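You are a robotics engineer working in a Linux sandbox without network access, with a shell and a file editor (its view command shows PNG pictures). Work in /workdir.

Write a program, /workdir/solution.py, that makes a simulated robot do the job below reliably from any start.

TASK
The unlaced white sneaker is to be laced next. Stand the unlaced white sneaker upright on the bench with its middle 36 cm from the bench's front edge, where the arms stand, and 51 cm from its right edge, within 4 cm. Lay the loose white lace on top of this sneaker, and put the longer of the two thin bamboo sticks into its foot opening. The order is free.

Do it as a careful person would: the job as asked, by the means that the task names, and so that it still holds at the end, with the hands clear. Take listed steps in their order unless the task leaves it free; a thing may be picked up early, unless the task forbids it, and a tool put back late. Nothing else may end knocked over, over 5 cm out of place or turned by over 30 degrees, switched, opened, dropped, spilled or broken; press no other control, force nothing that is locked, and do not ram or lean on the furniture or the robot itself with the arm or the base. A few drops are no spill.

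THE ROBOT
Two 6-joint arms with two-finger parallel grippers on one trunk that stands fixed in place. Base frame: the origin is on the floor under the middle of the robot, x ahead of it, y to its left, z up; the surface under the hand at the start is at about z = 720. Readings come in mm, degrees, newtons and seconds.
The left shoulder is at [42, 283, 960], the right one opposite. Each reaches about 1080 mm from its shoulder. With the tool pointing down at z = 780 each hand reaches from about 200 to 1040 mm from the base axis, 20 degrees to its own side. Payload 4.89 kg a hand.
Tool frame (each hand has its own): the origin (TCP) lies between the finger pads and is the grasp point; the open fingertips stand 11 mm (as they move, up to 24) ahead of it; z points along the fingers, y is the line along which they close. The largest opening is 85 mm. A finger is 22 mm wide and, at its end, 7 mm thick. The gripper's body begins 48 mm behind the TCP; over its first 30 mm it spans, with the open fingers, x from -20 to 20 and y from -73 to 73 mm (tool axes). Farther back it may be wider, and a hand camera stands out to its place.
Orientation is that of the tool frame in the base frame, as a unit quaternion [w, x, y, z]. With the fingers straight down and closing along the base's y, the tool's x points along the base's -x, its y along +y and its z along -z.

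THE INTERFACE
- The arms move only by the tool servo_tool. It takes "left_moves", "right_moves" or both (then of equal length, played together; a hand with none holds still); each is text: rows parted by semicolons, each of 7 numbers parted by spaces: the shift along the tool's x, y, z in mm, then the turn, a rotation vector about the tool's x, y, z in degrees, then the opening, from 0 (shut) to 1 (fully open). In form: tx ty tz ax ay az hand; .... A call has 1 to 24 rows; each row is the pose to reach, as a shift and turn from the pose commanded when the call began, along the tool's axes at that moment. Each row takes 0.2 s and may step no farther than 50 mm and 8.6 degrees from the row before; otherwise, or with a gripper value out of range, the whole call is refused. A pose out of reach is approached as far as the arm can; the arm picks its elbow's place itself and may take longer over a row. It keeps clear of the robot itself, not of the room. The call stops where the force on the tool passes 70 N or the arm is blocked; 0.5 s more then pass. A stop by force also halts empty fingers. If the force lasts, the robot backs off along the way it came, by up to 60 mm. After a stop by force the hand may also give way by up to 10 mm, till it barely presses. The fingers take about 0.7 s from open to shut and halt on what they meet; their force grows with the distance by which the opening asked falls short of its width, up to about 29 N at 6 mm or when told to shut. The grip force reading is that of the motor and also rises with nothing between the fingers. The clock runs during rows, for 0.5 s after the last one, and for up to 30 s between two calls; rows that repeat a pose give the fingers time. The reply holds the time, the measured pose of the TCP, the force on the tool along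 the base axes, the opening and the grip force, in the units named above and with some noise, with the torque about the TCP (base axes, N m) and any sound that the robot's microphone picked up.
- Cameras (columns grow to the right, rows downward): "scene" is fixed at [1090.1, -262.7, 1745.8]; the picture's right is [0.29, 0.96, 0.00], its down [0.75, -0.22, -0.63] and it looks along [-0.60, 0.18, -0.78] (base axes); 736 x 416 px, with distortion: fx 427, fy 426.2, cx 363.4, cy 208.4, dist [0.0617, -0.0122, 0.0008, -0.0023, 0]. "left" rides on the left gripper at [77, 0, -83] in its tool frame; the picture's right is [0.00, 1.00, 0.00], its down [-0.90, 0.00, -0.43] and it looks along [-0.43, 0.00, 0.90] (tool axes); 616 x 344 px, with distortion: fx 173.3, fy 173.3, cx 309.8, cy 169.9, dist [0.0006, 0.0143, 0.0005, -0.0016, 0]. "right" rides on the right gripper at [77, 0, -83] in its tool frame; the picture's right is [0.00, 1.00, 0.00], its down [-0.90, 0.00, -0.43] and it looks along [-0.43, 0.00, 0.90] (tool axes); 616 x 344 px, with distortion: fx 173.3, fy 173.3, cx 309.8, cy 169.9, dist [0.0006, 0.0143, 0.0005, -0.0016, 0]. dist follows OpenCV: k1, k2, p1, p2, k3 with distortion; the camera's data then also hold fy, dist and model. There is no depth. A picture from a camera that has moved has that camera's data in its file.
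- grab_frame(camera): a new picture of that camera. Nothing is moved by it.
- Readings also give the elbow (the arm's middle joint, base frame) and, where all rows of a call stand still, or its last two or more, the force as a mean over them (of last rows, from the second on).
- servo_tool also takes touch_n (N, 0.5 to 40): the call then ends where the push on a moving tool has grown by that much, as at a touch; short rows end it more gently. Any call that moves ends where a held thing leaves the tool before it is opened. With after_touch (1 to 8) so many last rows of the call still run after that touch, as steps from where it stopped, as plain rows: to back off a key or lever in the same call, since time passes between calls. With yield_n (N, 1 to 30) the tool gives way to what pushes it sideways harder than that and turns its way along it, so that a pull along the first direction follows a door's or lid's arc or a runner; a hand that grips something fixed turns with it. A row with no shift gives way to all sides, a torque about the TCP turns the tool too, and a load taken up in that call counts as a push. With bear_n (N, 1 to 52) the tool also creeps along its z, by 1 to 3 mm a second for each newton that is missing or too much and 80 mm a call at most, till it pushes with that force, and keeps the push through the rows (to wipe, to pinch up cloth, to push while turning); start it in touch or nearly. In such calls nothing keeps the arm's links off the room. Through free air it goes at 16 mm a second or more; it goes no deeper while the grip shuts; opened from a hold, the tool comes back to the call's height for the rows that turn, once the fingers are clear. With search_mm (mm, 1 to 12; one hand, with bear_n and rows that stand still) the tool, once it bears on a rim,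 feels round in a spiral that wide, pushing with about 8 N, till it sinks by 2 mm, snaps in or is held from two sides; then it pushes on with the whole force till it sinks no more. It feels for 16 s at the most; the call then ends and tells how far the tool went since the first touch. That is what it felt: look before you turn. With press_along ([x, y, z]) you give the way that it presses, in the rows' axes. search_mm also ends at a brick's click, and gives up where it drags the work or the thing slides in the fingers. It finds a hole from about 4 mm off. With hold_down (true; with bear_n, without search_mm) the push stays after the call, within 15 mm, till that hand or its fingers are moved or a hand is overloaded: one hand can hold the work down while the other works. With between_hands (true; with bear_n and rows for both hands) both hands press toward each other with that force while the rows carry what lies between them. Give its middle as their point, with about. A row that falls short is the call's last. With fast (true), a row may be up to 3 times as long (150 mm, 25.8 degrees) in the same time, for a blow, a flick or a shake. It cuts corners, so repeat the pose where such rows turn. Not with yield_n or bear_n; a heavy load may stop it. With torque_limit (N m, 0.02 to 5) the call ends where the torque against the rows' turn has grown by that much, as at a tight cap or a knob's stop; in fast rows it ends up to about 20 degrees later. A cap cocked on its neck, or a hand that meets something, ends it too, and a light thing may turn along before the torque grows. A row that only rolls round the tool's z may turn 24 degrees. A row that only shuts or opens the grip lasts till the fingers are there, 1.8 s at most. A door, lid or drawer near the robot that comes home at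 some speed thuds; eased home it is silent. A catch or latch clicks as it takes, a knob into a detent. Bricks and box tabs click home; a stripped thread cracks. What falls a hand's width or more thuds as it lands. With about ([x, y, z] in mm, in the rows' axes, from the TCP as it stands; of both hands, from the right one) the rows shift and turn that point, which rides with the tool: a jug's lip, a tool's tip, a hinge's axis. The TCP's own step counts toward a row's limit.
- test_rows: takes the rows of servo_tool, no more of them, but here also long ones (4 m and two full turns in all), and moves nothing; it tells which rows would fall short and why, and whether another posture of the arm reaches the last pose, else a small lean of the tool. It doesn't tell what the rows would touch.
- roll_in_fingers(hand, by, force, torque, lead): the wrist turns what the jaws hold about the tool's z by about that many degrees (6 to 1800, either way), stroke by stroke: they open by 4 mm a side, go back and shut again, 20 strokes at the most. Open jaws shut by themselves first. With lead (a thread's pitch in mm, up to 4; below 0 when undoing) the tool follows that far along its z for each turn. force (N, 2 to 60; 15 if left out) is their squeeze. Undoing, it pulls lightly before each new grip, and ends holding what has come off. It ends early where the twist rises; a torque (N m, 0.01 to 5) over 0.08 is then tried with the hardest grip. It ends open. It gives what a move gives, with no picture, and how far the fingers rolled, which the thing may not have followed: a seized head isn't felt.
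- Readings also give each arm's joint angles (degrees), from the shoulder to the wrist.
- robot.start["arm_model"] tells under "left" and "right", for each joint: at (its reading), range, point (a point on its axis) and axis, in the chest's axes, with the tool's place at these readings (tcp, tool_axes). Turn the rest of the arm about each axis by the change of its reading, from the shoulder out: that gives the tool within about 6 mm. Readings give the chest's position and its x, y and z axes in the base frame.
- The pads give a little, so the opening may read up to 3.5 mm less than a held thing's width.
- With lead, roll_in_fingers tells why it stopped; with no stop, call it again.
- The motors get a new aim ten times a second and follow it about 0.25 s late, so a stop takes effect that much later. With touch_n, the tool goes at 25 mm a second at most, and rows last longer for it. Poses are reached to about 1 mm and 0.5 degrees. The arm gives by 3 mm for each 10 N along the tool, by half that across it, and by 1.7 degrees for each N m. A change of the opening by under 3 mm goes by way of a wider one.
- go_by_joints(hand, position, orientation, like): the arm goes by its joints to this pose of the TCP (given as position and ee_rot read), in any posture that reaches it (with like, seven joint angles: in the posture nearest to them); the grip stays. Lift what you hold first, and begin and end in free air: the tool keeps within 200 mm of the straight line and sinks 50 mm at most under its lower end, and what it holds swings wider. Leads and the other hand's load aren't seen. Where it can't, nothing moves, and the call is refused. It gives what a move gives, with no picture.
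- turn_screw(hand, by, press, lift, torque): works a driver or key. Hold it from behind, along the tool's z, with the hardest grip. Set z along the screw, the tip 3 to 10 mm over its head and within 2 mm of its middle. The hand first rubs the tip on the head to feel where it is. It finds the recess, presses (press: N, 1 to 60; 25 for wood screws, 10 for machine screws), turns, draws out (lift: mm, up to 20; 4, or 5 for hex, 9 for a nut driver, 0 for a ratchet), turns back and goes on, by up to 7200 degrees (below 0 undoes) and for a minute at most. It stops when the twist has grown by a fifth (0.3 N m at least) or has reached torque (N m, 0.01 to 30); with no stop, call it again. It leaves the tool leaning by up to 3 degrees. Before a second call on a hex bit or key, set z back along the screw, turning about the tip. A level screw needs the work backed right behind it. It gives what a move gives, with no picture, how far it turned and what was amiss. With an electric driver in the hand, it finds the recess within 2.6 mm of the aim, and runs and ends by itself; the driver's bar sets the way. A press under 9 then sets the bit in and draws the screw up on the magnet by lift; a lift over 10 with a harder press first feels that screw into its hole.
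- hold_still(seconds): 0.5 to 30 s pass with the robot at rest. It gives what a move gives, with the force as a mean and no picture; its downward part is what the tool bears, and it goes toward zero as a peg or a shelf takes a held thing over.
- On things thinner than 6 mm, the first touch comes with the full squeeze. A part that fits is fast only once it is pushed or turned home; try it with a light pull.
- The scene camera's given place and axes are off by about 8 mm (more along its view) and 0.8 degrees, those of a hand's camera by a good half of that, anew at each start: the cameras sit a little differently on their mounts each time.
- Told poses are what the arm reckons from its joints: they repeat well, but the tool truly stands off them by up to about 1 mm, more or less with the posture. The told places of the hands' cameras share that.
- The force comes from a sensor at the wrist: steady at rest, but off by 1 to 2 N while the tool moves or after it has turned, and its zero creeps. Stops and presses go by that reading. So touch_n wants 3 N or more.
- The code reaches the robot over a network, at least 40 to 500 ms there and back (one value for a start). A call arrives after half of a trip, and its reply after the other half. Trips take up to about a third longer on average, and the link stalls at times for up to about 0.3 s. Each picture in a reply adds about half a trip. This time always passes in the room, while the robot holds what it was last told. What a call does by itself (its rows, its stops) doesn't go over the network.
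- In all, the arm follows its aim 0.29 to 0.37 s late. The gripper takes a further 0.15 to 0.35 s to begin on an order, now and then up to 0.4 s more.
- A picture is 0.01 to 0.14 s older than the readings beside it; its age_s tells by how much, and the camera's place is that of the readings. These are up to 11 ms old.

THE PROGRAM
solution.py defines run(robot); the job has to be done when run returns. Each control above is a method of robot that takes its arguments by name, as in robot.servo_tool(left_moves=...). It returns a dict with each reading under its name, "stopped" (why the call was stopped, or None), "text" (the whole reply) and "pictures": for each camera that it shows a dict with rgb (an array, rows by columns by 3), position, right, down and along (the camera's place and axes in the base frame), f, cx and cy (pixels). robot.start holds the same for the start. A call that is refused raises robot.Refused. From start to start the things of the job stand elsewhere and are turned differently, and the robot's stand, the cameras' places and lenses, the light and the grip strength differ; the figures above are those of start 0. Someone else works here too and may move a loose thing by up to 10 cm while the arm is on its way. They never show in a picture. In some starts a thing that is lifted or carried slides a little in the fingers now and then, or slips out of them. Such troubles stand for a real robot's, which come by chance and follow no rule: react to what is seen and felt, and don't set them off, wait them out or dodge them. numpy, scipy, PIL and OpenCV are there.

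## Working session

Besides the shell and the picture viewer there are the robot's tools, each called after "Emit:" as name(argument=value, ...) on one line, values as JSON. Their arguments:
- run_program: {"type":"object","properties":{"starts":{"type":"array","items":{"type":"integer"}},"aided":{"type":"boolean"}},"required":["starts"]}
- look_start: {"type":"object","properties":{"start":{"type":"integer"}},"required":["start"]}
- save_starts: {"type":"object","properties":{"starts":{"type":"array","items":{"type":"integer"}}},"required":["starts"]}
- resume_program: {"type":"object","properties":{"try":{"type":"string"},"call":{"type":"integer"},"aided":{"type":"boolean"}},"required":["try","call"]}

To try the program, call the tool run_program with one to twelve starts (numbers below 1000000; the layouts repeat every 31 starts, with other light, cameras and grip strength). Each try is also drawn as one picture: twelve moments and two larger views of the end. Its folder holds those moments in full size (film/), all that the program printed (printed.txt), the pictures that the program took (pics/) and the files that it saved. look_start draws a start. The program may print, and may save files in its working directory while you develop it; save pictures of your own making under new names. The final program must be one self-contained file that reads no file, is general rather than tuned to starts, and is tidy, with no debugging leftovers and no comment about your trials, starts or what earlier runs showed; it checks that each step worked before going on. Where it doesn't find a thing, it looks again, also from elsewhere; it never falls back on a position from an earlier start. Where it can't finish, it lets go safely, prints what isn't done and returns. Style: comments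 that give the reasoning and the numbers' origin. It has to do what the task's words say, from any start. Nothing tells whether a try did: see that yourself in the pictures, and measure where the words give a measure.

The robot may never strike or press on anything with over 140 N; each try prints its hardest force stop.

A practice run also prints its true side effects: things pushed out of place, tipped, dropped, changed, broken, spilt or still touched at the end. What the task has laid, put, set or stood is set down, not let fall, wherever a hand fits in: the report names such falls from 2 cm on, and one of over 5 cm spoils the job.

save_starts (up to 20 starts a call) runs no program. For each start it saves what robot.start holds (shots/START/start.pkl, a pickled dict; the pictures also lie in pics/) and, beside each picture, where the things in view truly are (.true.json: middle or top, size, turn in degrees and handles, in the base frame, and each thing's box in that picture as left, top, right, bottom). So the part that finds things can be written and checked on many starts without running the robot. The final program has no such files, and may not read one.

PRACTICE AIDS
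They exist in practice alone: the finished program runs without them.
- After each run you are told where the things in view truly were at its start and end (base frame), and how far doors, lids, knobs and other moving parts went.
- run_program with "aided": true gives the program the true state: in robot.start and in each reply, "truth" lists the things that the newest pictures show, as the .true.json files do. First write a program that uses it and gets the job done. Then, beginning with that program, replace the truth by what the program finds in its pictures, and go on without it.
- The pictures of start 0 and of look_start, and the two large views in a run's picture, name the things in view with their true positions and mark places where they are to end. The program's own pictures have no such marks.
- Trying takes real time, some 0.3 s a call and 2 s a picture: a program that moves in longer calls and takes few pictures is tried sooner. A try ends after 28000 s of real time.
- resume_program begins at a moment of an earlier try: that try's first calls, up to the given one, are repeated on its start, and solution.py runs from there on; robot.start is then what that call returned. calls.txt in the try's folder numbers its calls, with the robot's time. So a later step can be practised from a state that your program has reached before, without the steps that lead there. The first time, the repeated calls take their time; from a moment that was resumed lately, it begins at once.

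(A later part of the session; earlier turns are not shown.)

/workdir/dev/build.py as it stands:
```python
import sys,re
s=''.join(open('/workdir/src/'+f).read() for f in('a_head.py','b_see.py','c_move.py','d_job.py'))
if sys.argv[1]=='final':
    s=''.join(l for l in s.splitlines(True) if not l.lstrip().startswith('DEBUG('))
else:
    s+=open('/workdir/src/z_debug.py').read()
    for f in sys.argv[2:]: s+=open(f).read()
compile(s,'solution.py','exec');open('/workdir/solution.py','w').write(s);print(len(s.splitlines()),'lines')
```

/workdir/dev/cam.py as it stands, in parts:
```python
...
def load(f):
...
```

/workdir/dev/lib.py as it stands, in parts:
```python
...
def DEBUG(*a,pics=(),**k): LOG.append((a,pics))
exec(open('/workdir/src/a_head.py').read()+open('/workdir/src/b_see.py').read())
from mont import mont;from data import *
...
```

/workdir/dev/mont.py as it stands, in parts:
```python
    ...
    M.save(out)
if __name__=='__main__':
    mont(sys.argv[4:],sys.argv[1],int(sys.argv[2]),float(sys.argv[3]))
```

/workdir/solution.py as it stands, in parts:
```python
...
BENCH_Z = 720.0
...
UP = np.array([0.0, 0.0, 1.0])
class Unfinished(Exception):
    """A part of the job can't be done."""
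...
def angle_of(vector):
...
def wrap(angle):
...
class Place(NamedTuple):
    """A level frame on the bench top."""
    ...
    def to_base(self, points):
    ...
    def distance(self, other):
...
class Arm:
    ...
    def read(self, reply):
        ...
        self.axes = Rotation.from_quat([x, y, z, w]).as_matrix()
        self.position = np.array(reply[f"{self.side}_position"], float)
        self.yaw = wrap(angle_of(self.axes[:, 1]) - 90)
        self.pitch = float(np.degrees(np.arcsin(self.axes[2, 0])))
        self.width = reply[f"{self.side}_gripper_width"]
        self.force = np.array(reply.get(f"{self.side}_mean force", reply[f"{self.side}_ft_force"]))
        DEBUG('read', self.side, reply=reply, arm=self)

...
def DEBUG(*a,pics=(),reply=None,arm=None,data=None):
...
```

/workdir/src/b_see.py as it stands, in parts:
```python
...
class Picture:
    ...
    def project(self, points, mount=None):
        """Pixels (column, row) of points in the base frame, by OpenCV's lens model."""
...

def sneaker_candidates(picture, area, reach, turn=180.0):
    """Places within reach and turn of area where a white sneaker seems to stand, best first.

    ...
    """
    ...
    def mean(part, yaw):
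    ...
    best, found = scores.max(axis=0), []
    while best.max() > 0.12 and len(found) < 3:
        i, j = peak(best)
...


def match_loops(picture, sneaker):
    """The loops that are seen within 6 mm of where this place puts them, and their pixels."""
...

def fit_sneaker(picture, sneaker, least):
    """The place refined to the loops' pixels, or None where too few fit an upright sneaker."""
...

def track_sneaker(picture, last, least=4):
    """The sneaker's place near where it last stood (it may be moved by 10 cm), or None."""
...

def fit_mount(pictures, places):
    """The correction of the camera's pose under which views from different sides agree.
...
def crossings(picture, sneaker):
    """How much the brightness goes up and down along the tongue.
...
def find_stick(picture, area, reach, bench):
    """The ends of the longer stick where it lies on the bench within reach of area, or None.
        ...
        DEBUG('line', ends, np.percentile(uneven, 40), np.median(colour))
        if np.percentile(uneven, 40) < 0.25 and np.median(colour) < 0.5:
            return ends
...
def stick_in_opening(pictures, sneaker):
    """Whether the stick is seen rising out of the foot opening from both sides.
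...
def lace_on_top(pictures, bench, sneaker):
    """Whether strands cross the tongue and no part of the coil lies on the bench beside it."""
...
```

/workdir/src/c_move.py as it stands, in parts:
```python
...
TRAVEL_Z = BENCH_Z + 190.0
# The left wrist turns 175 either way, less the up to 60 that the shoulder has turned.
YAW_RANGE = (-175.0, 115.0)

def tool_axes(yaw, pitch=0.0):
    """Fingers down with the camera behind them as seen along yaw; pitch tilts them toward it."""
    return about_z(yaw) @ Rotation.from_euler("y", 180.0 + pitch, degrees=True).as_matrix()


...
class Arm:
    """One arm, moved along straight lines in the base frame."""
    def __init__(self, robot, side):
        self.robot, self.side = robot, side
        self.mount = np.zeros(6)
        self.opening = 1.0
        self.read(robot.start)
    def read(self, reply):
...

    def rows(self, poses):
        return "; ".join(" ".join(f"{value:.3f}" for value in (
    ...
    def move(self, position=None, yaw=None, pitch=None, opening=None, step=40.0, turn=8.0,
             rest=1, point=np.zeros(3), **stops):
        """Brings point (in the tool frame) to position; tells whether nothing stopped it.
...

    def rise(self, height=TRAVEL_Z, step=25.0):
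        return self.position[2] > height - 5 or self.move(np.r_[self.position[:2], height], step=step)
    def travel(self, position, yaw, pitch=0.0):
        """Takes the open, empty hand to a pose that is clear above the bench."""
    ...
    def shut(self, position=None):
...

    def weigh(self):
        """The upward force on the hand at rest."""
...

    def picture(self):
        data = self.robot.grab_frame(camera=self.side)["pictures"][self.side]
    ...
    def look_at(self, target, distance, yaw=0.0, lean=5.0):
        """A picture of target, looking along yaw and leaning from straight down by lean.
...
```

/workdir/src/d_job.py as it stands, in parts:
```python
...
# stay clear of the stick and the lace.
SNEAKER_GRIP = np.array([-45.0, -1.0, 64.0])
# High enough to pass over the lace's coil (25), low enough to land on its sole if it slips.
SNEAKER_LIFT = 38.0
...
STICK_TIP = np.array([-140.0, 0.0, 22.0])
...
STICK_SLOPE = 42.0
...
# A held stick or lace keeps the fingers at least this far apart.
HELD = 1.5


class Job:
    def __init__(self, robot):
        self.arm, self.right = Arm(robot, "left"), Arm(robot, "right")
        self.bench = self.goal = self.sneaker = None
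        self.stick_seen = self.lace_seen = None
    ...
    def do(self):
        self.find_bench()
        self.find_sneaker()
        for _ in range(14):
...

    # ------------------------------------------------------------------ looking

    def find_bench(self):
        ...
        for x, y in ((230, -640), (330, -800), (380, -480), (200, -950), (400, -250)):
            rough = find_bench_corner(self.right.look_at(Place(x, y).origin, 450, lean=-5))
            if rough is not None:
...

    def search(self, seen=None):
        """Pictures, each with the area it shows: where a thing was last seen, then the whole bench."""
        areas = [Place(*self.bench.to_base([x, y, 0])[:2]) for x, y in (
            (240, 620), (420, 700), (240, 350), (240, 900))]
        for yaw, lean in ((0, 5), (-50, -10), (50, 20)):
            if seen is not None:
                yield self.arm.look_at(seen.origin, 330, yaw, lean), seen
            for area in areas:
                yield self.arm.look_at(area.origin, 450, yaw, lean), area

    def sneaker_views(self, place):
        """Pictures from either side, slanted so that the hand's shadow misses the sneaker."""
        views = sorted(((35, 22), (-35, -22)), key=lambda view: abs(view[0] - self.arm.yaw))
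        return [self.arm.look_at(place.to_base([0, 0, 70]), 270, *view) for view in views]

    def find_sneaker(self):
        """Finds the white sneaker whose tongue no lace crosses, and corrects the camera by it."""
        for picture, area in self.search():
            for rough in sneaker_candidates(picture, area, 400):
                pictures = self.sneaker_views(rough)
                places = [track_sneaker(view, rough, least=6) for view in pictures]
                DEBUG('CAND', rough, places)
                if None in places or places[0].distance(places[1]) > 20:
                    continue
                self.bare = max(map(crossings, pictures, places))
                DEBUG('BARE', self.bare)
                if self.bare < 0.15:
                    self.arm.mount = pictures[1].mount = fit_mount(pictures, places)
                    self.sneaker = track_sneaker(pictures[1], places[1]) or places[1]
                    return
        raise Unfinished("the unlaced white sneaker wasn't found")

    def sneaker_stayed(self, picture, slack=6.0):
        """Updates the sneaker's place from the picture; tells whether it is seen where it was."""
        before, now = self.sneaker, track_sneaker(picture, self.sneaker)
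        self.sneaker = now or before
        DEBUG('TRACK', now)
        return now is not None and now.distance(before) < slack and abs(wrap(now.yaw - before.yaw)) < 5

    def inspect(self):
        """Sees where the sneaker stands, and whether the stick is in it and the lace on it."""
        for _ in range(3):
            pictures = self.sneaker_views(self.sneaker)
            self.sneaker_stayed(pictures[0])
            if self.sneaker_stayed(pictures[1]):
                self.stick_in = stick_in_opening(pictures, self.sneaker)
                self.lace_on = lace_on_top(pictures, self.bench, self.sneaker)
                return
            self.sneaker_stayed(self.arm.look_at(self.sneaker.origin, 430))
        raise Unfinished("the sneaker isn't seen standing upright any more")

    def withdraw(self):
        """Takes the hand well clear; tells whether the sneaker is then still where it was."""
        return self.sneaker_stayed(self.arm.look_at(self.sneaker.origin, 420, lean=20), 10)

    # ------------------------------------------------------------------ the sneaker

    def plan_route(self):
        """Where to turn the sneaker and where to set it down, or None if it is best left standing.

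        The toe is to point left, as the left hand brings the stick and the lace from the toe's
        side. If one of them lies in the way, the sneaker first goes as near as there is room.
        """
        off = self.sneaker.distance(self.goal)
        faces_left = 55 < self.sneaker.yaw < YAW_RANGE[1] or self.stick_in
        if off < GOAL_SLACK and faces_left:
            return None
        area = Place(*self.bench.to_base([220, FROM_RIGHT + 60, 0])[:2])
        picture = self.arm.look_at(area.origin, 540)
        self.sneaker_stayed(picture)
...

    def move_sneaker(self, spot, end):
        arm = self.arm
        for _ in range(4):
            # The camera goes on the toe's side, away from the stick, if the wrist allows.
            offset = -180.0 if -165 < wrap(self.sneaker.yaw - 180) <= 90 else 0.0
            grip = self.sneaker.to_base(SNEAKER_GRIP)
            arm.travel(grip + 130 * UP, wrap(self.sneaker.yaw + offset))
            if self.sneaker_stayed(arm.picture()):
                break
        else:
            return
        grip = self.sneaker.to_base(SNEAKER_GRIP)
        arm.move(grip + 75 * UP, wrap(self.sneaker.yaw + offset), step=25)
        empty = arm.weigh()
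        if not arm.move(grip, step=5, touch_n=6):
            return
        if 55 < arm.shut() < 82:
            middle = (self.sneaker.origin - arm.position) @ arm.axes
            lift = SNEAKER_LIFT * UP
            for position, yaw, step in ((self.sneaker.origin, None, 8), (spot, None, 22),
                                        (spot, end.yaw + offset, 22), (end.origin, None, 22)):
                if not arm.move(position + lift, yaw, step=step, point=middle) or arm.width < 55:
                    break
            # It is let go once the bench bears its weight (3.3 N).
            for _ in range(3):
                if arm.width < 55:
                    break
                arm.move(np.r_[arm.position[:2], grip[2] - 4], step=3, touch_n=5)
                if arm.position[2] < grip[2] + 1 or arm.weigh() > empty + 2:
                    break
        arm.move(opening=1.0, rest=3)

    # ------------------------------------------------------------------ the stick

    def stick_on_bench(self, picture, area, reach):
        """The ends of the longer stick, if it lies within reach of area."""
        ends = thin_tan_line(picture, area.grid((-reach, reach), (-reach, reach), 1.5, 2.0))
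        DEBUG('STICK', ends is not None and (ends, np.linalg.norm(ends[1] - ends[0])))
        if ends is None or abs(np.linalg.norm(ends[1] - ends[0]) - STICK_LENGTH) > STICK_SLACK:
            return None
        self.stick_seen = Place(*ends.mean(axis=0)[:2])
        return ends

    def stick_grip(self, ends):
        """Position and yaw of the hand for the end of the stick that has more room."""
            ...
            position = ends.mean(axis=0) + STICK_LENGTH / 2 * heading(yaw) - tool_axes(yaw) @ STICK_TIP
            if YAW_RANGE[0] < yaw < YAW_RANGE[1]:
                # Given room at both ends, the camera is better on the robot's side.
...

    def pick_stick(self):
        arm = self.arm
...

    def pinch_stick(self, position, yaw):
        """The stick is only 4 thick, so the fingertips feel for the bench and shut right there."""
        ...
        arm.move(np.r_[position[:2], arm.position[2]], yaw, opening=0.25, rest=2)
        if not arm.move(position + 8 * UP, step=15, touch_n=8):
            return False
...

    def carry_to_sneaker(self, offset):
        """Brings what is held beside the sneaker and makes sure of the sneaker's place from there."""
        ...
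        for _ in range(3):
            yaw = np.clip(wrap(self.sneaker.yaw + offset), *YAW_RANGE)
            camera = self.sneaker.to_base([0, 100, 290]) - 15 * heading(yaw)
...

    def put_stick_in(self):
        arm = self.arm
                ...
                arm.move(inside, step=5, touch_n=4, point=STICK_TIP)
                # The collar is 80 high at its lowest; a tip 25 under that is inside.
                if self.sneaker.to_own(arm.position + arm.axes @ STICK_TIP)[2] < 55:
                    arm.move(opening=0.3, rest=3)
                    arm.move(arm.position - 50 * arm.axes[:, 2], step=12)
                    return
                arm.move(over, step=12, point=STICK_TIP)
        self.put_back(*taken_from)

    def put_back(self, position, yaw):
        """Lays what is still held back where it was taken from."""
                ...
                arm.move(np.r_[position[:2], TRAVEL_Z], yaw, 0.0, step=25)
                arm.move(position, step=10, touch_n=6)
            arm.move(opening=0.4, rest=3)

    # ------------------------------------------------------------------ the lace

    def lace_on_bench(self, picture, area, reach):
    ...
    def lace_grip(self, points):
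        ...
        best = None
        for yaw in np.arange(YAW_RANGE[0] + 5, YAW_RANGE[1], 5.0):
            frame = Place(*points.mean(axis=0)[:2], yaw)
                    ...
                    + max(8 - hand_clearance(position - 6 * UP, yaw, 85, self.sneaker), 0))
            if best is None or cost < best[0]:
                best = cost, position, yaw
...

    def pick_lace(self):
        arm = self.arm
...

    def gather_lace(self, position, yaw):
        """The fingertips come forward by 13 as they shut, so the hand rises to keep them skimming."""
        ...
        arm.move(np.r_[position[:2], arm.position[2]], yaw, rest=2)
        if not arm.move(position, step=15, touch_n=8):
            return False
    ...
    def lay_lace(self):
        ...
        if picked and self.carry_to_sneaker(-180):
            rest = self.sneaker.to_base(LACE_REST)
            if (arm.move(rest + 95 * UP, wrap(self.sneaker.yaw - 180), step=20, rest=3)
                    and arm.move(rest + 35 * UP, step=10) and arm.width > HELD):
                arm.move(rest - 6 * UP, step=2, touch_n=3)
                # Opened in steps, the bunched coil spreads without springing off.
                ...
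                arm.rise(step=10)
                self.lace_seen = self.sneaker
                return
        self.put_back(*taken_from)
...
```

```bash
cd /workdir && python3 - <<'E'
def sub(s,a,b):
    assert s.count(a)==1,(s.count(a),a);return s.replace(a,b)
def cut(s,a,b,new):
    i=s.index(a);j=s.index(b,i);return s[:i]+new+s[j:]
s=open('src/b_see.py').read();s=sub(s,"np.percentile(uneven, 40) < 0.25","np.percentile(uneven, 40) < 0.32");open('src/b_see.py','w').write(s)
s=open('src/c_move.py').read()
s=cut(s,"# The left wrist turns","\n\n\ndef tool_axes",'''# Here they clear everything on the bench, the spray bottle (225) included.
PARK_Z = BENCH_Z + 360.0
# With the fingers down an arm reaches from about 250 to 870 from its first joint's axis.
EASY_REACH, REACH_SLACK = 560.0, 220.0''')
s=sub(s,"        self.mount = np.zeros(6)\n",'''        self.sign = 1 if side == "left" else -1
        # Where the first joint's axis stands, by the arm's model.
        self.foot = np.array([60.0, 420.0 * self.sign])
        self.mount = np.zeros(6)
''')
s=sub(s,"    def rows(self",'''    def strain(self, points):
        """How far the worst of the points lies from the middle of the arm's reach."""
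        return max(abs(np.linalg.norm(point[:2] - self.foot) - EASY_REACH) for point in points)

    def can_face(self, yaw, position):
        """Whether the wrist (175 either way, 133 beside the arm's plane) allows this yaw there."""
        out = position[:2] - self.foot
        wrist = self.sign * (yaw - angle_of(out)) - np.degrees(133 / np.linalg.norm(out))
        return abs(wrist) < 163 and abs(yaw) < 173

    def rows(self''')
s=sub(s,"    def rise(self",'''    def feel(self, position, touch_n, step, point=np.zeros(3)):
        """Moves toward position as far as the first touch; tells whether there was none.

        The force reading also jumps in free air, so a touch counts only once the next call
        gets no farther.
        """
        for _ in range(10):
            before = self.position
            if self.move(position, step=step, point=point, touch_n=touch_n):
                return True
            if np.linalg.norm(self.position - before) < 0.8:
                break
        return False

    def rise(self''')
s=cut(s,"    def weigh(self","    def picture(self",'''    def park(self):
        """Takes the hand out to its own side, out of the other one's way."""
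        self.rise(PARK_Z, step=40)
        self.travel(np.array([380.0, 600.0 * self.sign, PARK_Z]), 0.0)

''')
open('src/c_move.py','w').write(s)

s=open('src/d_job.py').read()
s=sub(s,'''        self.arm, self.right = Arm(robot, "left"), Arm(robot, "right")
''','''        self.arm, self.idle = Arm(robot, "right"), Arm(robot, "left")
''')
s=sub(s,"        self.find_bench()\n","        self.idle.park()\n        self.find_bench()\n")
s=s.replace("self.right.look_at","self.arm.look_at")
s=sub(s,"    # ------------------------------------------------------------------ looking",'''    def use_hand_for(self, *points):
        """Changes hands if the points are hard to reach for this one and easier for the other."""
        if self.arm.strain(points) > max(REACH_SLACK, self.idle.strain(points)):
            self.arm.park()
            self.arm, self.idle = self.idle, self.arm
            self.arm.travel(np.r_[points[0][:2], PARK_Z], 0.0)
            if self.sneaker is not None and not self.arm.mount.any():
                self.sneaker = self.measure_sneaker(self.sneaker)[0] or self.sneaker

    # ------------------------------------------------------------------ looking''')
s=cut(s,"    def search(self","    def sneaker_stayed",'''    def search(self, seen=None):
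        """Pictures, each with the area it shows: where a thing was last seen, then the whole bench."""
        areas = [Place(*self.bench.to_base([x, y, 0])[:2]) for x, y in (
            (200, 620), (420, 700), (200, 350), (200, 900))]
        for yaw, lean in ((0, 5), (-50, -10), (50, 20)):
            if seen is not None:
                yield self.arm.look_at(seen.origin, 400, yaw, lean), seen
            for area in areas:
                yield self.arm.look_at(area.origin, 500, yaw, lean), area

    def measure_sneaker(self, rough, views=VIEW_PAIRS[0]):
        """Looks at a sneaker from two sides; gives its place (None if they disagree) and the pictures.

        The first time that a hand does this, it also corrects its camera's pose by the sneaker.
        """
        arm = self.arm
        pictures = [arm.look_at(rough.to_base([-10, 0, 70]), 280, *view)
                    for view in sorted(views, key=lambda view: abs(view[0] - arm.yaw))]
        places = [track_sneaker(picture, rough) for picture in pictures]
        DEBUG('MEASURE', places)
        if None in places or places[0].distance(places[1]) > (8 if arm.mount.any() else 20):
            return None, pictures
        if not arm.mount.any():
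            arm.mount = pictures[0].mount = pictures[1].mount = fit_mount(pictures, places)
        return track_sneaker(pictures[1], places[1]), pictures

    def find_sneaker(self):
        """Finds the white sneaker whose tongue no lace crosses."""
        laced = []
        for picture, area in self.search():
            for rough in sneaker_candidates(picture, area, 400, least=0.35):
                if any(rough.distance(other) < 60 for other in laced):
                    continue
                self.use_hand_for(*rough.origin + VIEWING_WRISTS)
                place, pictures = self.measure_sneaker(rough)
                if place is None:
                    continue
                DEBUG('BARE', [crossings(view, place) for view in pictures])
                if max(crossings(view, place) for view in pictures) < 0.15:
                    self.sneaker = place
                    return
                laced.append(place)
        raise Unfinished("the unlaced white sneaker wasn't found")

''')
s=cut(s,"    def inspect(self","    # ------------------------------------------------------------------ the sneaker",'''    def inspect(self):
        """Sees where the sneaker stands, and whether the stick is in it and the lace on it.

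        What should be there but isn't seen is looked for again from other sides.
        """
        expected = np.array([self.stick_in, self.lace_on])
        seen, stands = np.zeros(2, bool), False
        for views in VIEW_PAIRS:
            self.use_hand_for(*self.sneaker.origin + VIEWING_WRISTS)
            place, pictures = self.measure_sneaker(self.sneaker, views)
            if place is None:
                self.sneaker_stayed(self.arm.look_at(self.sneaker.origin, 430))
                continue
            self.sneaker, stands = place, True
            seen |= [stick_in_opening(pictures, place), lace_on_top(pictures, self.bench, place)]
            if (seen >= expected).all():
                break
        self.stick_in, self.lace_on = seen
        if not stands:
            self.sneaker = None
            raise Unfinished("the sneaker isn't seen standing upright any more")

    def withdraw(self):
        """Takes the hand well clear; tells whether all is then still as it was inspected."""
        picture = self.arm.look_at(self.sneaker.origin, 420, lean=20)
        return (self.sneaker_stayed(picture, 10)
                and self.stick_on_bench(picture, self.sneaker, 260) is None
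                and self.lace_on_bench(picture, self.sneaker, 200) is None)

''')
s=sub(s,"55 < self.sneaker.yaw < YAW_RANGE[1]","65 < self.sneaker.yaw < 115")
s=sub(s,'''        The toe is to point left, as the left hand brings the stick and the lace from the toe's
        side. If one of them lies in the way, the sneaker first goes as near as there is room.''','''        The toe is to point left: along the bench, either wrist can line the stick and the lace
        up with it. If one of them lies in the way, the sneaker first goes as near as there is room.''')
s=cut(s,"    def move_sneaker(self","    # ------------------------------------------------------------------ the stick",'''    def move_sneaker(self, spot, end):
        self.use_hand_for(self.sneaker.to_base(SNEAKER_GRIP), spot, end.to_base(SNEAKER_GRIP))
        arm = self.arm
        for _ in range(4):
            grip = self.sneaker.to_base(SNEAKER_GRIP)
            # The camera goes on the toe's side, away from the stick, if the wrist allows.
            backward = wrap(self.sneaker.yaw - 180)
            allowed = backward < 90 and arm.can_face(backward, grip) and arm.can_face(backward, spot)
            offset = -180.0 if allowed else 0.0
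            arm.travel(grip + 130 * UP, wrap(self.sneaker.yaw + offset))
            if self.sneaker_stayed(arm.picture()):
                break
        else:
            return
        grip = self.sneaker.to_base(SNEAKER_GRIP)
        arm.move(grip + 75 * UP, wrap(self.sneaker.yaw + offset), step=25, rest=2)
        if not arm.feel(grip, 6, step=5):
            return
        width = arm.shut()
        if abs(width - SNEAKER_WIDTH) < 8:
            middle = (self.sneaker.origin - grip) @ arm.axes
            for position, yaw, step in ((self.sneaker.origin, None, 8), (spot, None, 22),
                                        (spot, end.yaw + offset, 22), (end.origin, None, 22)):
                # The sneaker narrows upward, so the fingers close in if it slides down in them.
                # It is then set down on the spot, to be gripped anew.
                if (not arm.move(position + SNEAKER_LIFT * UP, yaw, step=step, point=middle)
                        or arm.width < width - 6):
                    break
            self.sneaker = Place(*(arm.position + arm.axes @ middle)[:2], wrap(arm.yaw - offset))
            if arm.width < SNEAKER_WIDTH / 2:
                return
            arm.feel(np.r_[arm.position[:2], grip[2] - 1], 16, step=3)
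        arm.move(opening=1.0, rest=3)

''')
s=cut(s,"    def stick_on_bench(self","    def stick_grip",'''    def stick_on_bench(self, picture, area, reach):
        ends = find_stick(picture, area, reach, self.bench)
        if ends is not None:
            self.stick_seen = Place(*ends.mean(axis=0)[:2])
        return ends

''')
s=sub(s,"if YAW_RANGE[0] < yaw < YAW_RANGE[1]:","if self.arm.can_face(yaw, position):")
s=cut(s,"    def pick_stick(self","    def pinch_stick",'')
s=sub(s,"    # ------------------------------------------------------------------ the stick",'''    # ------------------------------------------------------------------ fetching

    def hover_over(self, name, last_seen, find, choose_grip):
        """Finds the stick or the lace and brings the hand over it; gives the grip as seen from there."""
        for picture, area in self.search(last_seen):
            points = find(picture, area, 380)
            for _ in range(3):
                if points is None:
                    break
                middle = points.mean(axis=0)
                self.use_hand_for(middle, self.sneaker.origin)
                position, yaw = choose_grip(points)
                self.arm.travel(np.r_[position[:2], TRAVEL_Z], yaw)
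                self.arm.move(position + 120 * UP, step=25)
                points = find(self.arm.picture(), Place(*middle[:2]), 200)
                if points is not None:
                    now, turned = choose_grip(points)
                    if np.linalg.norm(now - position) < 25:
                        return now, turned
        raise Unfinished(f"{name} wasn't found")

@@CARRY@@    # ------------------------------------------------------------------ the stick''')
i=s.index("    def carry_to_sneaker");j=s.index("    def put_stick_in");carry=s[i:j];s=s[:i]+s[j:]
i=s.index("    def put_back");j=s.index("    # ------------------------------------------------------------------ the lace");back=s[i:j];s=s[:i]+s[j:]
s=sub(s,"@@CARRY@@",carry+back)
s=sub(s,"yaw = np.clip(wrap(self.sneaker.yaw + offset), *YAW_RANGE)","yaw = wrap(self.sneaker.yaw + offset)")
s=sub(s,"arm.move(position, step=10, touch_n=6)","arm.feel(position, 6, step=10)")
s=cut(s,"        if not arm.move(position + 8 * UP","    def put_stick_in",'''        return (arm.feel(position + 8 * UP, 6, step=15)
                and not arm.feel(position - 6 * UP, 4, step=1.5)
                and HELD < arm.shut() < 7)

''')
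s=cut(s,"        arm = self.arm\n        picked = self.pick_stick()","                # The collar is",'''        grip = self.hover_over("the longer stick", self.stick_seen, self.stick_on_bench, self.stick_grip)
        arm = self.arm
        if self.pinch_stick(*grip) and self.carry_to_sneaker(0):
            over, inside = self.sneaker.to_base([OVER_OPENING, ON_INSOLE])
            if (arm.move(over, self.sneaker.yaw, STICK_SLOPE, step=22, turn=6, rest=2, point=STICK_TIP)
                    and arm.width > HELD):
                arm.feel(inside, 4, step=6, point=STICK_TIP)
''')
s=sub(s,'''step=12)
                    return''','''step=12)
                    self.stick_in, self.stick_seen = True, self.sneaker
                    return''')
s=s.replace("self.put_back(*taken_from)","self.put_back(*grip)")
s=sub(s,"for yaw in np.arange(YAW_RANGE[0] + 5, YAW_RANGE[1], 5.0):","for yaw in np.arange(-170.0, 171.0, 5.0):")
s=sub(s,"if best is None or cost < best[0]:","if self.arm.can_face(yaw, position) and (best is None or cost < best[0]):")
s=cut(s,"    def pick_lace(self","    def gather_lace",'')
s=sub(s,"if not arm.move(position, step=15, touch_n=8):","if not arm.feel(position, 8, step=15):")
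s=cut(s,"        arm = self.arm\n        picked = self.pick_lace()","            rest = self",'''        grip = self.hover_over("the white lace", self.lace_seen, self.lace_on_bench, self.lace_grip)
        arm = self.arm
        if self.gather_lace(*grip) and self.carry_to_sneaker(-180):
''')
s=sub(s,"arm.move(rest - 6 * UP, step=2, touch_n=3)","arm.feel(rest - 6 * UP, 3, step=2.2)")
s=sub(s,"self.lace_seen = self.sneaker\n","self.lace_on, self.lace_seen = True, self.sneaker\n")
s=sub(s,"SNEAKER_GRIP = np.array([-45.0, -1.0, 64.0])","SNEAKER_GRIP, SNEAKER_WIDTH = np.array([-45.0, -1.0, 64.0]), 74.0")
s=sub(s,"HELD = 1.5\n",'''HELD = 1.5
# Views (yaw, lean) of the sneaker from both sides, slanted so that the hand's shadow misses
# it, and roughly where the wrist is for them, from the sneaker.
VIEW_PAIRS = (((35, 22), (-35, -22)), ((-25, 25), (25, -18)), ((60, 12), (0, -25)))
VIEWING_WRISTS = np.array([(-90.0, -60.0, 0.0), (190.0, -130.0, 0.0)])
''')
open('src/d_job.py','w').write(s)
E
cat > dev/ed.py <<'E'
def sub(s,a,b):
    assert s.count(a)==1,(s.count(a),a);return s.replace(a,b)
def cut(s,a,b,new):
    i=s.index(a);j=s.index(b,i);return s[:i]+new+s[j:]
E
cat > dev/sum.py <<'E'
import sys,glob,re
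for d in sorted(glob.glob('/workdir/runs/%s_*'%sys.argv[1]),key=lambda d:int(d.split('start')[1])):
    o=[];arm=None;held=None
    for l in open(d+'/log.txt'):
        m=re.match(r'  ([lr]) t([\d.]+) \[(.*?)\] y(\S+) p(\S+) w(\S+) F\[(.*?)\] (.*)',l)
        if m:
            if m[1]!=arm and float(m[2])>9:arm=m[1];o.append(arm.upper())
            if 'left the tool' in m[8]:o.append('SLIP@%s'%m[2])
            elif 'as was asked' in m[8]:o.append('t%d'%(float(m[3].split()[2])-720))
            elif m[8].strip():o.append('STOP(%s)'%m[8][15:80])
        elif l.startswith('STATE'):o.append('|'+''.join(k for k,w in(('S','sneaker isn'),('K','stick isn'),('C','lace isn')) if w in l))
        elif l.startswith('ON'):o.append('on'+l[3:-1].replace(' ',''))
        elif l.startswith('LACEGRIP'):last=l.split(',')[-1].strip()[:-3];o.append('g'+last)
        elif 'None' in l and l[0].isupper():o.append(l.split()[0]+'None')
    print(d.split('start')[1],' '.join(o))
E
python3 dev/build.py dev; grep -n YAW_RANGE solution.py
```

```text
1013 lines
```

Emit:
run_program(starts=[0,1,3,5,6,10,12,41])

```text
start 0: the program crashed; ended at 15 s after 7 calls; force stops 0; side effects: none; picture: runs/010_start0/film.png
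truly, at the start (base frame, mm): unlaced white sneaker middle [317.0, 56.0, 773.0], turned -42.0 degrees; workbench top [535.0, -20.0, 720.0], turned -90.0 degrees; white lace middle [351.0, -257.0, 727.0]; bamboo lacing stick middle [570.0, 125.0, 722.0], turned 65.0 degrees; white sneaker middle [691.0, 245.0, 773.0], turned -54.0 degrees; striped lace middle [679.0, 297.0, 750.0]; shoe cleaner spray trigger middle [509.0, -531.0, 900.0], turned to -0.0 degrees (shut 0.0, open 20.0); brown dusting brush middle [705.0, -385.0, 737.0], turned -2.0 degrees; cream polishing rag middle [722.0, -133.0, 726.0], its own corners [[643.0, -107.0, 723.0], [645.0, -108.0, 729.0], [794.0, -97.0, 729.0], [792.0, -94.0, 723.0]], 55% lying open; sponge middle [550.0, -450.0, 736.0]; blue palm brush middle [849.0, 232.0, 735.0], turned -65.0 degrees; black canvas shoe middle [818.0, 60.0, 764.0], turned -6.0 degrees
truly, at the end (base frame, mm): unlaced white sneaker middle [317.0, 56.0, 773.0], turned -42.0 degrees; workbench top [535.0, -20.0, 720.0], turned -90.0 degrees; white lace middle [351.0, -257.0, 727.0]; bamboo lacing stick middle [570.0, 125.0, 722.0], turned 65.0 degrees
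truly, parts that move: shoe cleaner spray trigger turns from 0 (shut) to 20 (open) degrees: -0 at the start, -0 to -0 on the way, -0 at the end
rounds 0
Traceback (most recent call last):
  File "solution.py", line 1010, in run
    _run(robot)
    ~~~~^^^^^^^
  File "solution.py", line 989, in run
    job.do()
    ~~~~~~^^
  File "solution.py", line 643, in do
    self.find_sneaker()
    ~~~~~~~~~~~~~~~~~^^
  File "solution.py", line 714, in find_sneaker
    for rough in sneaker_candidates(picture, area, 400, least=0.35):
                 ~~~~~~~~~~~~~~~~~~^^^^^^^^^^^^^^^^^^^^^^^^^^^^^^^^
TypeError: sneaker_candidates() got an unexpected keyword argument 'least'

start 1: the program crashed; ended at 14 s after 7 calls; force stops 0; side effects: none; picture: runs/010_start1/film.png
truly, at the start (base frame, mm): unlaced white sneaker middle [288.0, 253.0, 773.0], turned 47.0 degrees; workbench top [485.0, 30.0, 720.0], turned -90.0 degrees; white lace middle [301.0, -207.0, 727.0]; bamboo lacing stick middle [520.0, 175.0, 722.0], turned 65.0 degrees; striped lace middle [629.0, 347.0, 750.0]; white sneaker middle [641.0, 295.0, 773.0], turned -54.0 degrees; beige skate shoe middle [900.0, 475.0, 867.0], turned 19.0 degrees; orange-heeled running shoe middle [941.0, 388.0, 849.0], turned 11.0 degrees; blue palm brush middle [799.0, 282.0, 735.0], turned -65.0 degrees; beige skate shoe middle [880.0, 507.0, 777.0], turned 13.0 degrees
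truly, at the end (base frame, mm): unlaced white sneaker middle [288.0, 253.0, 773.0], turned 47.0 degrees; workbench top [485.0, 30.0, 720.0], turned -90.0 degrees; white lace middle [301.0, -207.0, 727.0]; bamboo lacing stick middle [520.0, 175.0, 722.0], turned 65.0 degrees
truly, parts that move: shoe cleaner spray trigger turns from 0 (shut) to 20 (open) degrees: -0 at the start, -0 to -0 on the way, -0 at the end
rounds 0
Traceback (most recent call last):
  File "solution.py", line 1010, in run
    _run(robot)
    ~~~~^^^^^^^
  File "solution.py", line 989, in run
    job.do()
    ~~~~~~^^
  File "solution.py", line 643, in do
    self.find_sneaker()
    ~~~~~~~~~~~~~~~~~^^
  File "solution.py", line 714, in find_sneaker
    for rough in sneaker_candidates(picture, area, 400, least=0.35):
                 ~~~~~~~~~~~~~~~~~~^^^^^^^^^^^^^^^^^^^^^^^^^^^^^^^^
TypeError: sneaker_candidates() got an unexpected keyword argument 'least'

start 3: the program crashed; ended at 15 s after 8 calls; force stops 0; side effects: none; picture: runs/010_start3/film.png
truly, at the start (base frame, mm): unlaced white sneaker middle [326.0, 31.0, 773.0], turned 91.0 degrees; workbench top [485.0, -70.0, 720.0], turned -90.0 degrees; white lace middle [301.0, -307.0, 727.0]; bamboo lacing stick middle [520.0, 75.0, 722.0], turned 65.0 degrees; white sneaker middle [641.0, 195.0, 773.0], turned -54.0 degrees; striped lace middle [629.0, 247.0, 750.0]; shoe cleaner spray trigger middle [459.0, -581.0, 900.0], turned to -0.0 degrees (shut 0.0, open 20.0); black canvas shoe middle [768.0, 10.0, 764.0], turned -6.0 degrees; cream polishing rag middle [672.0, -183.0, 726.0], its own corners [[593.0, -157.0, 723.0], [595.0, -158.0, 729.0], [744.0, -147.0, 729.0], [742.0, -144.0, 723.0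]], 55% lying open; brown dusting brush middle [655.0, -435.0, 737.0], turned -2.0 degrees; black canvas shoe middle [707.0, -82.0, 764.0], turned 169.0 degrees; blue palm brush middle [799.0, 182.0, 735.0], turned -65.0 degrees; black lace middle [831.0, 111.0, 742.0]
truly, at the end (base frame, mm): unlaced white sneaker middle [326.0, 31.0, 773.0], turned 91.0 degrees; workbench top [485.0, -70.0, 720.0], turned -90.0 degrees; white lace middle [301.0, -307.0, 727.0]; bamboo lacing stick middle [520.0, 75.0, 722.0], turned 65.0 degrees
truly, parts that move: shoe cleaner spray trigger turns from 0 (shut) to 20 (open) degrees: -0 at the start, -0 to -0 on the way, -0 at the end
rounds 0
Traceback (most recent call last):
  File "solution.py", line 1010, in run
    _run(robot)
    ~~~~^^^^^^^
  File "solution.py", line 989, in run
    job.do()
    ~~~~~~^^
  File "solution.py", line 643, in do
    self.find_sneaker()
    ~~~~~~~~~~~~~~~~~^^
  File "solution.py", line 714, in find_sneaker
    for rough in sneaker_candidates(picture, area, 400, least=0.35):
                 ~~~~~~~~~~~~~~~~~~^^^^^^^^^^^^^^^^^^^^^^^^^^^^^^^^
TypeError: sneaker_candidates() got an unexpected keyword argument 'least'

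start 5: the program crashed; ended at 14 s after 7 calls; force stops 0; side effects: none; picture: runs/010_start5/film.png
truly, at the start (base frame, mm): unlaced white sneaker middle [335.0, 15.0, 773.0], turned -87.0 degrees; workbench top [485.0, -20.0, 720.0], turned -90.0 degrees; white lace middle [301.0, -257.0, 727.0]; bamboo lacing stick middle [520.0, 125.0, 722.0], turned 65.0 degrees; shoe cleaner spray trigger middle [460.0, -531.0, 900.0], turned to -0.0 degrees (shut 0.0, open 20.0); brown dusting brush middle [655.0, -385.0, 737.0], turned -2.0 degrees; white sneaker middle [641.0, 245.0, 773.0], turned -54.0 degrees; sponge middle [500.0, -450.0, 736.0]; striped lace middle [629.0, 297.0, 750.0]; shoe cleaner spray middle [470.0, -560.0, 832.0], turned -70.0 degrees; cream polishing rag middle [672.0, -133.0, 726.0], its own corners [[593.0, -107.0, 723.0], [595.0, -108.0, 729.0], [744.0, -96.0, 729.0], [742.0, -94.0, 723.0]], 55% lying open; pale buffing brush middle [595.0, -510.0, 737.0], turned -95.0 degrees; black polishing brush middle [670.0, -515.0, 737.0], turned -86.0 degrees; lid of the black polish middle [765.0, -450.0, 735.0], turned -90.0 degrees
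truly, at the end (base frame, mm): unlaced white sneaker middle [335.0, 15.0, 773.0], turned -87.0 degrees; workbench top [485.0, -20.0, 720.0], turned -90.0 degrees; white lace middle [301.0, -257.0, 727.0]; bamboo lacing stick middle [520.0, 125.0, 722.0], turned 65.0 degrees
truly, parts that move: shoe cleaner spray trigger turns from 0 (shut) to 20 (open) degrees: -0 at the start, -0 to -0 on the way, -0 at the end
rounds 0
Traceback (most recent call last):
  File "solution.py", line 1010, in run
    _run(robot)
    ~~~~^^^^^^^
  File "solution.py", line 989, in run
    job.do()
    ~~~~~~^^
  File "solution.py", line 643, in do
    self.find_sneaker()
    ~~~~~~~~~~~~~~~~~^^
  File "solution.py", line 714, in find_sneaker
    for rough in sneaker_candidates(picture, area, 400, least=0.35):
                 ~~~~~~~~~~~~~~~~~~^^^^^^^^^^^^^^^^^^^^^^^^^^^^^^^^
TypeError: sneaker_candidates() got an unexpected keyword argument 'least'

start 6: the program crashed; ended at 14 s after 7 calls; force stops 0; side effects: none; picture: runs/010_start6/film.png
truly, at the start (base frame, mm): unlaced white sneaker middle [427.0, 23.0, 773.0], turned 90.0 degrees; workbench top [485.0, -20.0, 720.0], turned -90.0 degrees; white lace middle [301.0, -257.0, 727.0]; bamboo lacing stick middle [520.0, 125.0, 722.0], turned 65.0 degrees; shoe cleaner spray trigger middle [459.0, -531.0, 900.0], turned to -0.0 degrees (shut 0.0, open 20.0); brown dusting brush middle [655.0, -385.0, 737.0], turned -2.0 degrees; sponge middle [500.0, -450.0, 736.0]; shoe cleaner spray middle [470.0, -560.0, 832.0], turned -70.0 degrees; pale buffing brush middle [595.0, -510.0, 737.0], turned -95.0 degrees; black polishing brush middle [670.0, -515.0, 737.0], turned -86.0 degrees; lid of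 the black polish middle [765.0, -450.0, 735.0], turned -90.0 degrees; white sneaker middle [641.0, 245.0, 773.0], turned -54.0 degrees; lid of the clear polish middle [760.0, -560.0, 735.0], turned -90.0 degrees; striped lace middle [629.0, 297.0, 750.0]; cream polishing rag middle [672.0, -133.0, 726.0], its own corners [[593.0, -107.0, 723.0], [595.0, -108.0, 729.0], [744.0, -97.0, 729.0], [742.0, -94.0, 723.0]], 55% lying open; tin of clear polish middle [760.0, -560.0, 730.0], turned -90.0 degrees
truly, at the end (base frame, mm): unlaced white sneaker middle [427.0, 23.0, 773.0], turned 90.0 degrees; workbench top [485.0, -20.0, 720.0], turned -90.0 degrees; white lace middle [301.0, -257.0, 727.0]; bamboo lacing stick middle [520.0, 125.0, 722.0], turned 65.0 degrees
truly, parts that move: shoe cleaner spray trigger turns from 0 (shut) to 20 (open) degrees: -0 at the start, -0 to -0 on the way, -0 at the end
rounds 0
Traceback (most recent call last):
  File "solution.py", line 1010, in run
    _run(robot)
    ~~~~^^^^^^^
  File "solution.py", line 989, in run
    job.do()
    ~~~~~~^^
  File "solution.py", line 643, in do
    self.find_sneaker()
    ~~~~~~~~~~~~~~~~~^^
  File "solution.py", line 714, in find_sneaker
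    for rough in sneaker_candidates(picture, area, 400, least=0.35):
                 ~~~~~~~~~~~~~~~~~~^^^^^^^^^^^^^^^^^^^^^^^^^^^^^^^^
TypeError: sneaker_candidates() got an unexpected keyword argument 'least'

start 10: the program crashed; ended at 16 s after 7 calls; force stops 0; side effects: none; picture: runs/010_start10/film.png
truly, at the start (base frame, mm): unlaced white sneaker middle [322.0, 104.0, 773.0], turned -90.0 degrees; workbench top [635.0, -20.0, 720.0], turned -90.0 degrees; white lace middle [451.0, -257.0, 727.0]; bamboo lacing stick middle [670.0, 125.0, 722.0], turned 65.0 degrees; shoe cleaner spray trigger middle [609.0, -531.0, 900.0], turned to -0.0 degrees (shut 0.0, open 20.0); striped lace middle [779.0, 297.0, 750.0]; white sneaker middle [791.0, 245.0, 773.0], turned -54.0 degrees; sponge middle [650.0, -450.0, 736.0]; shoe cleaner spray middle [620.0, -560.0, 832.0], turned -70.0 degrees; brown dusting brush middle [805.0, -385.0, 737.0], turned -2.0 degrees; pale buffing brush middle [745.0, -510.0, 737.0], turned -95.0 degrees
truly, at the end (base frame, mm): unlaced white sneaker middle [322.0, 104.0, 773.0], turned -90.0 degrees; workbench top [635.0, -20.0, 720.0], turned -90.0 degrees; white lace middle [451.0, -257.0, 727.0]; bamboo lacing stick middle [670.0, 125.0, 722.0], turned 65.0 degrees
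truly, parts that move: shoe cleaner spray trigger turns from 0 (shut) to 20 (open) degrees: -0 at the start, -0 to -0 on the way, -0 at the end
rounds 0
Traceback (most recent call last):
  File "solution.py", line 1010, in run
    _run(robot)
    ~~~~^^^^^^^
  File "solution.py", line 989, in run
    job.do()
    ~~~~~~^^
  File "solution.py", line 643, in do
    self.find_sneaker()
    ~~~~~~~~~~~~~~~~~^^
  File "solution.py", line 714, in find_sneaker
    for rough in sneaker_candidates(picture, area, 400, least=0.35):
                 ~~~~~~~~~~~~~~~~~~^^^^^^^^^^^^^^^^^^^^^^^^^^^^^^^^
TypeError: sneaker_candidates() got an unexpected keyword argument 'least'

start 12: the program crashed; ended at 13 s after 7 calls; force stops 0; side effects: none; picture: runs/010_start12/film.png
truly, at the start (base frame, mm): unlaced white sneaker middle [410.0, 218.0, 773.0], turned -135.0 degrees; workbench top [585.0, 30.0, 720.0], turned -90.0 degrees; white lace middle [401.0, -207.0, 727.0]; bamboo lacing stick middle [620.0, 175.0, 722.0], turned 65.0 degrees; shoe cleaner spray trigger middle [559.0, -481.0, 900.0], turned to -0.0 degrees (shut 0.0, open 20.0); striped lace middle [729.0, 347.0, 750.0]; cream polishing rag middle [772.0, -83.0, 726.0], its own corners [[693.0, -57.0, 723.0], [695.0, -58.0, 729.0], [844.0, -47.0, 729.0], [842.0, -44.0, 723.0]], 55% lying open; brown dusting brush middle [755.0, -335.0, 737.0], turned -2.0 degrees; white sneaker middle [741.0, 295.0, 773.0], turned -54.0 degrees; sponge middle [600.0, -400.0, 736.0]
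truly, at the end (base frame, mm): unlaced white sneaker middle [410.0, 218.0, 773.0], turned -135.0 degrees; workbench top [585.0, 30.0, 720.0], turned -90.0 degrees; white lace middle [401.0, -207.0, 727.0]; bamboo lacing stick middle [620.0, 175.0, 722.0], turned 65.0 degrees
truly, parts that move: shoe cleaner spray trigger turns from 0 (shut) to 20 (open) degrees: -0 at the start, -0 to -0 on the way, -0 at the end
rounds 0
Traceback (most recent call last):
  File "solution.py", line 1010, in run
    _run(robot)
    ~~~~^^^^^^^
  File "solution.py", line 989, in run
    job.do()
    ~~~~~~^^
  File "solution.py", line 643, in do
    self.find_sneaker()
    ~~~~~~~~~~~~~~~~~^^
  File "solution.py", line 714, in find_sneaker
    for rough in sneaker_candidates(picture, area, 400, least=0.35):
                 ~~~~~~~~~~~~~~~~~~^^^^^^^^^^^^^^^^^^^^^^^^^^^^^^^^
TypeError: sneaker_candidates() got an unexpected keyword argument 'least'

start 41: the program crashed; ended at 16 s after 8 calls; force stops 0; side effects: none; picture: runs/010_start41/film.png
truly, at the start (base frame, mm): unlaced white sneaker middle [322.0, 104.0, 773.0], turned -90.0 degrees; workbench top [635.0, -20.0, 720.0], turned -90.0 degrees; white lace middle [451.0, -257.0, 727.0]; bamboo lacing stick middle [670.0, 125.0, 722.0], turned 65.0 degrees; shoe cleaner spray trigger middle [609.0, -531.0, 900.0], turned to -0.0 degrees (shut 0.0, open 20.0); striped lace middle [779.0, 297.0, 750.0]; white sneaker middle [791.0, 245.0, 773.0], turned -54.0 degrees; sponge middle [650.0, -450.0, 736.0]; cream polishing rag middle [822.0, -133.0, 726.0], its own corners [[743.0, -107.0, 723.0], [745.0, -108.0, 729.0], [894.0, -97.0, 729.0], [892.0, -94.0, 723.0]], 55% lying open; brown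 dusting brush middle [805.0, -385.0, 737.0], turned -2.0 degrees; shoe cleaner spray middle [620.0, -560.0, 832.0], turned -70.0 degrees; black canvas shoe middle [857.0, -32.0, 764.0], turned 169.0 degrees; pale buffing brush middle [745.0, -510.0, 737.0], turned -95.0 degrees
truly, at the end (base frame, mm): unlaced white sneaker middle [322.0, 104.0, 773.0], turned -90.0 degrees; workbench top [635.0, -20.0, 720.0], turned -90.0 degrees; white lace middle [451.0, -257.0, 727.0]; bamboo lacing stick middle [670.0, 125.0, 722.0], turned 65.0 degrees
truly, parts that move: shoe cleaner spray trigger turns from 0 (shut) to 20 (open) degrees: -0 at the start, -0 to -0 on the way, -0 at the end
rounds 0
Traceback (most recent call last):
  File "solution.py", line 1010, in run
    _run(robot)
    ~~~~^^^^^^^
  File "solution.py", line 989, in run
    job.do()
    ~~~~~~^^
  File "solution.py", line 643, in do
    self.find_sneaker()
    ~~~~~~~~~~~~~~~~~^^
  File "solution.py", line 714, in find_sneaker
    for rough in sneaker_candidates(picture, area, 400, least=0.35):
                 ~~~~~~~~~~~~~~~~~~^^^^^^^^^^^^^^^^^^^^^^^^^^^^^^^^
TypeError: sneaker_candidates() got an unexpected keyword argument 'least'
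```

```bash
cd /workdir && python3 - <<'E'
import sys;sys.path.insert(0,'dev');from ed import *
s=open('src/b_see.py').read()
s=sub(s,"def sneaker_candidates(picture, area, reach, turn=180.0):","def sneaker_candidates(picture, area, reach, turn, least):")
s=sub(s,"best.max() > 0.12 and","best.max() > least and")
s=cut(s,"def fit_sneaker","def fit_mount",'''def fit_sneaker(picture, sneaker):
    """The place refined to the loops' pixels, or None where too few fit an upright sneaker."""
    for _ in range(3):
        loops, pixels = match_loops(picture, sneaker)
        if len(loops) < 4:
            return None
        x, y, yaw = least_squares(lambda v: (picture.project(Place(*v).to_base(loops)) - pixels).ravel(),
                                  sneaker, loss="soft_l1").x
        sneaker = Place(x, y, wrap(yaw))
    DEBUG('loops', len(loops))
    return sneaker


def track_sneaker(picture, last):
    """The sneaker's place near where it last stood (it may be moved by 10 cm), or None.

    A low score is let through, as the lace may cover some of the loops.
    """
    fits = (fit_sneaker(picture, place) for place in sneaker_candidates(picture, last, 135, 60, 0.2))
    return next(filter(None, fits), None)


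''')
open('src/b_see.py','w').write(s)
s=open('src/d_job.py').read();s=sub(s,"400, least=0.35","400, 180, 0.35");open('src/d_job.py','w').write(s)
E
cat > dev/mock.py <<'E'
"""Kinematic stand-in that replays recorded pictures, to shake out exceptions."""
import sys,pickle,runpy,os,random,numpy as np
from scipy.spatial.transform import Rotation as Rot
D=[d[0] for d in pickle.load(open('/workdir/runs/009_start4/views.pkl','rb'))]
POOL=[[0,1,2,3,4,5,6],[11,12,13,14],[16,17,18,19],[22,25,26,27]]
class Mock:
    class Refused(Exception):pass
    def __init__(s,seed,p):
        s.rnd=random.Random(seed);s.pf=p;s.state=0;s.t=0;s.held=None
        s.P={'left':np.array([526,192,1052.]),'right':np.array([510,-232,1143.])};s.R={k:np.diag([-1.,1,-1]) for k in s.P};s.W={k:85.3 for k in s.P};s.start=s.rep()
    def rep(s,stop=None):
        r={'clock':s.t,'stopped':stop}
        for k in s.P:r.update({k+'_position':list(s.P[k]),k+'_ee_rot':list(np.roll(Rot.from_matrix(s.R[k]).as_quat(),1)),k+'_gripper_width':s.W[k],k+'_ft_force':[0,0,0]})
        return r
    def hold_still(s,seconds):return s.rep()
    def grab_frame(s,camera):
        c=s.P[camera]+s.R[camera]@[77,0,-83];d=dict(min((D[i] for i in POOL[s.state]),key=lambda d:np.linalg.norm(d['position']-c)))
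        if s.rnd.random()<s.pf:d['rgb']=s.rnd.choice([d['rgb']*0+60,d['rgb'][::-1,::-1],s.rnd.choice(D)['rgb']])
        return {'pictures':{camera:d}}
    def servo_tool(s,left_moves=None,right_moves=None,touch_n=None):
        k='left' if left_moves else 'right';rows=np.array([[float(v) for v in r.split()] for r in (left_moves or right_moves).split(';')])
        d=np.diff(np.vstack([np.zeros(7),rows]),axis=0)
        assert len(rows)<=24 and np.isfinite(rows).all() and 0<=rows[-1,6]<=1
        assert np.linalg.norm(d[:,:3],axis=1).max()<=50,d
        if np.linalg.norm(d[:,3:6],axis=1).max()>8.6:print('rotvec step',np.linalg.norm(d[:,3:6],axis=1).max())
        if s.rnd.random()<s.pf/20:raise s.Refused('mock')
        stop=None;r=rows[-1];s.t+=.2*len(rows)+.8
        if s.rnd.random()<s.pf/2:r=s.rnd.choice(rows);stop='mock stop'
        s.P[k]=s.P[k]+s.R[k]@r[:3];s.R[k]=s.R[k]@Rot.from_rotvec(r[3:6],degrees=True).as_matrix()
        if touch_n and s.W[k]<30 and s.P[k][2]<744:s.P[k][2]=744;stop='touch'
        if r[6]>0:
            if s.held:s.state=max(s.state,s.held);s.held=None
            s.W[k]=85.3*r[6]
        elif s.W[k]>0 and not s.held:
            s.held=1 if s.P[k][2]>765 else 2 if s.W[k]<40 else 3;s.W[k]=[0,74,3.5,8][s.held]
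        elif s.held and s.rnd.random()<s.pf:s.held=None;s.W[k]=0;stop='the held thing left the tool'
        return s.rep(stop)
def one(seed):
    os.makedirs('/tmp/mock%d'%seed,exist_ok=True);os.chdir('/tmp/mock%d'%seed)
    m=Mock(seed,[0,.05,.1,.2][min(seed,1+seed%3)]);runpy.run_path('/workdir/solution.py')['run'](m)
if __name__=='__main__':
    for i in range(int(sys.argv[1])):one(i)
E
python3 dev/build.py dev; nproc; time python3 dev/mock.py 7 2>&1 | cut -c1-150 | tail -30
```

```text
1017 lines
2
Done: the sneaker stands at its place, with the stick in it and the lace on top.
rounds 4
Not finished, as the unlaced white sneaker wasn't found: the sneaker isn't at its place; the stick isn't in the foot opening; the lace isn't on the sn
rounds 0
Not finished, as mock: the lace isn't on the sneaker.
rounds 2
Done: the sneaker stands at its place, with the stick in it and the lace on top.
rounds 4
Done: the sneaker stands at its place, with the stick in it and the lace on top.
rounds 6
Not finished, as the unlaced white sneaker wasn't found: the sneaker isn't at its place; the stick isn't in the foot opening; the lace isn't on the sn
rounds 0
Not finished, as mock: the sneaker isn't at its place; the stick isn't in the foot opening; the lace isn't on the sneaker.
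rounds 0
real	0m25.717s
user	0m25.368s
sys	0m0.517s
```

```bash
cd /workdir && python3 - <<'E'
import sys;sys.path.insert(0,'dev');from ed import *
s=open('src/d_job.py').read()
s=sub(s,'''> (8 if arm.mount.any() else 20):
            return None, pictures
        if not arm.mount.any():''','''> 20:
            return None, pictures
        if not arm.mount.any() or places[0].distance(places[1]) > 5:''')
s=sub(s,"The first time that a hand does this, it also corrects its camera's pose by the sneaker.","The first time that a hand does this, and whenever its views differ a little, it also\n        corrects its camera's pose by the sneaker.")
open('src/d_job.py','w').write(s)
E
python3 dev/build.py dev; python3 dev/mock.py 6 2>&1 | cut -c1-100 | tail -30 | grep -v rounds
```

```text
1018 lines
Done: the sneaker stands at its place, with the stick in it and the lace on top.
Not finished, as the unlaced white sneaker wasn't found: the sneaker isn't at its place; the stick i
Not finished, as mock: the lace isn't on the sneaker.
Done: the sneaker stands at its place, with the stick in it and the lace on top.
Done: the sneaker stands at its place, with the stick in it and the lace on top.
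Not finished, as the unlaced white sneaker wasn't found: the sneaker isn't at its place; the stick i
```

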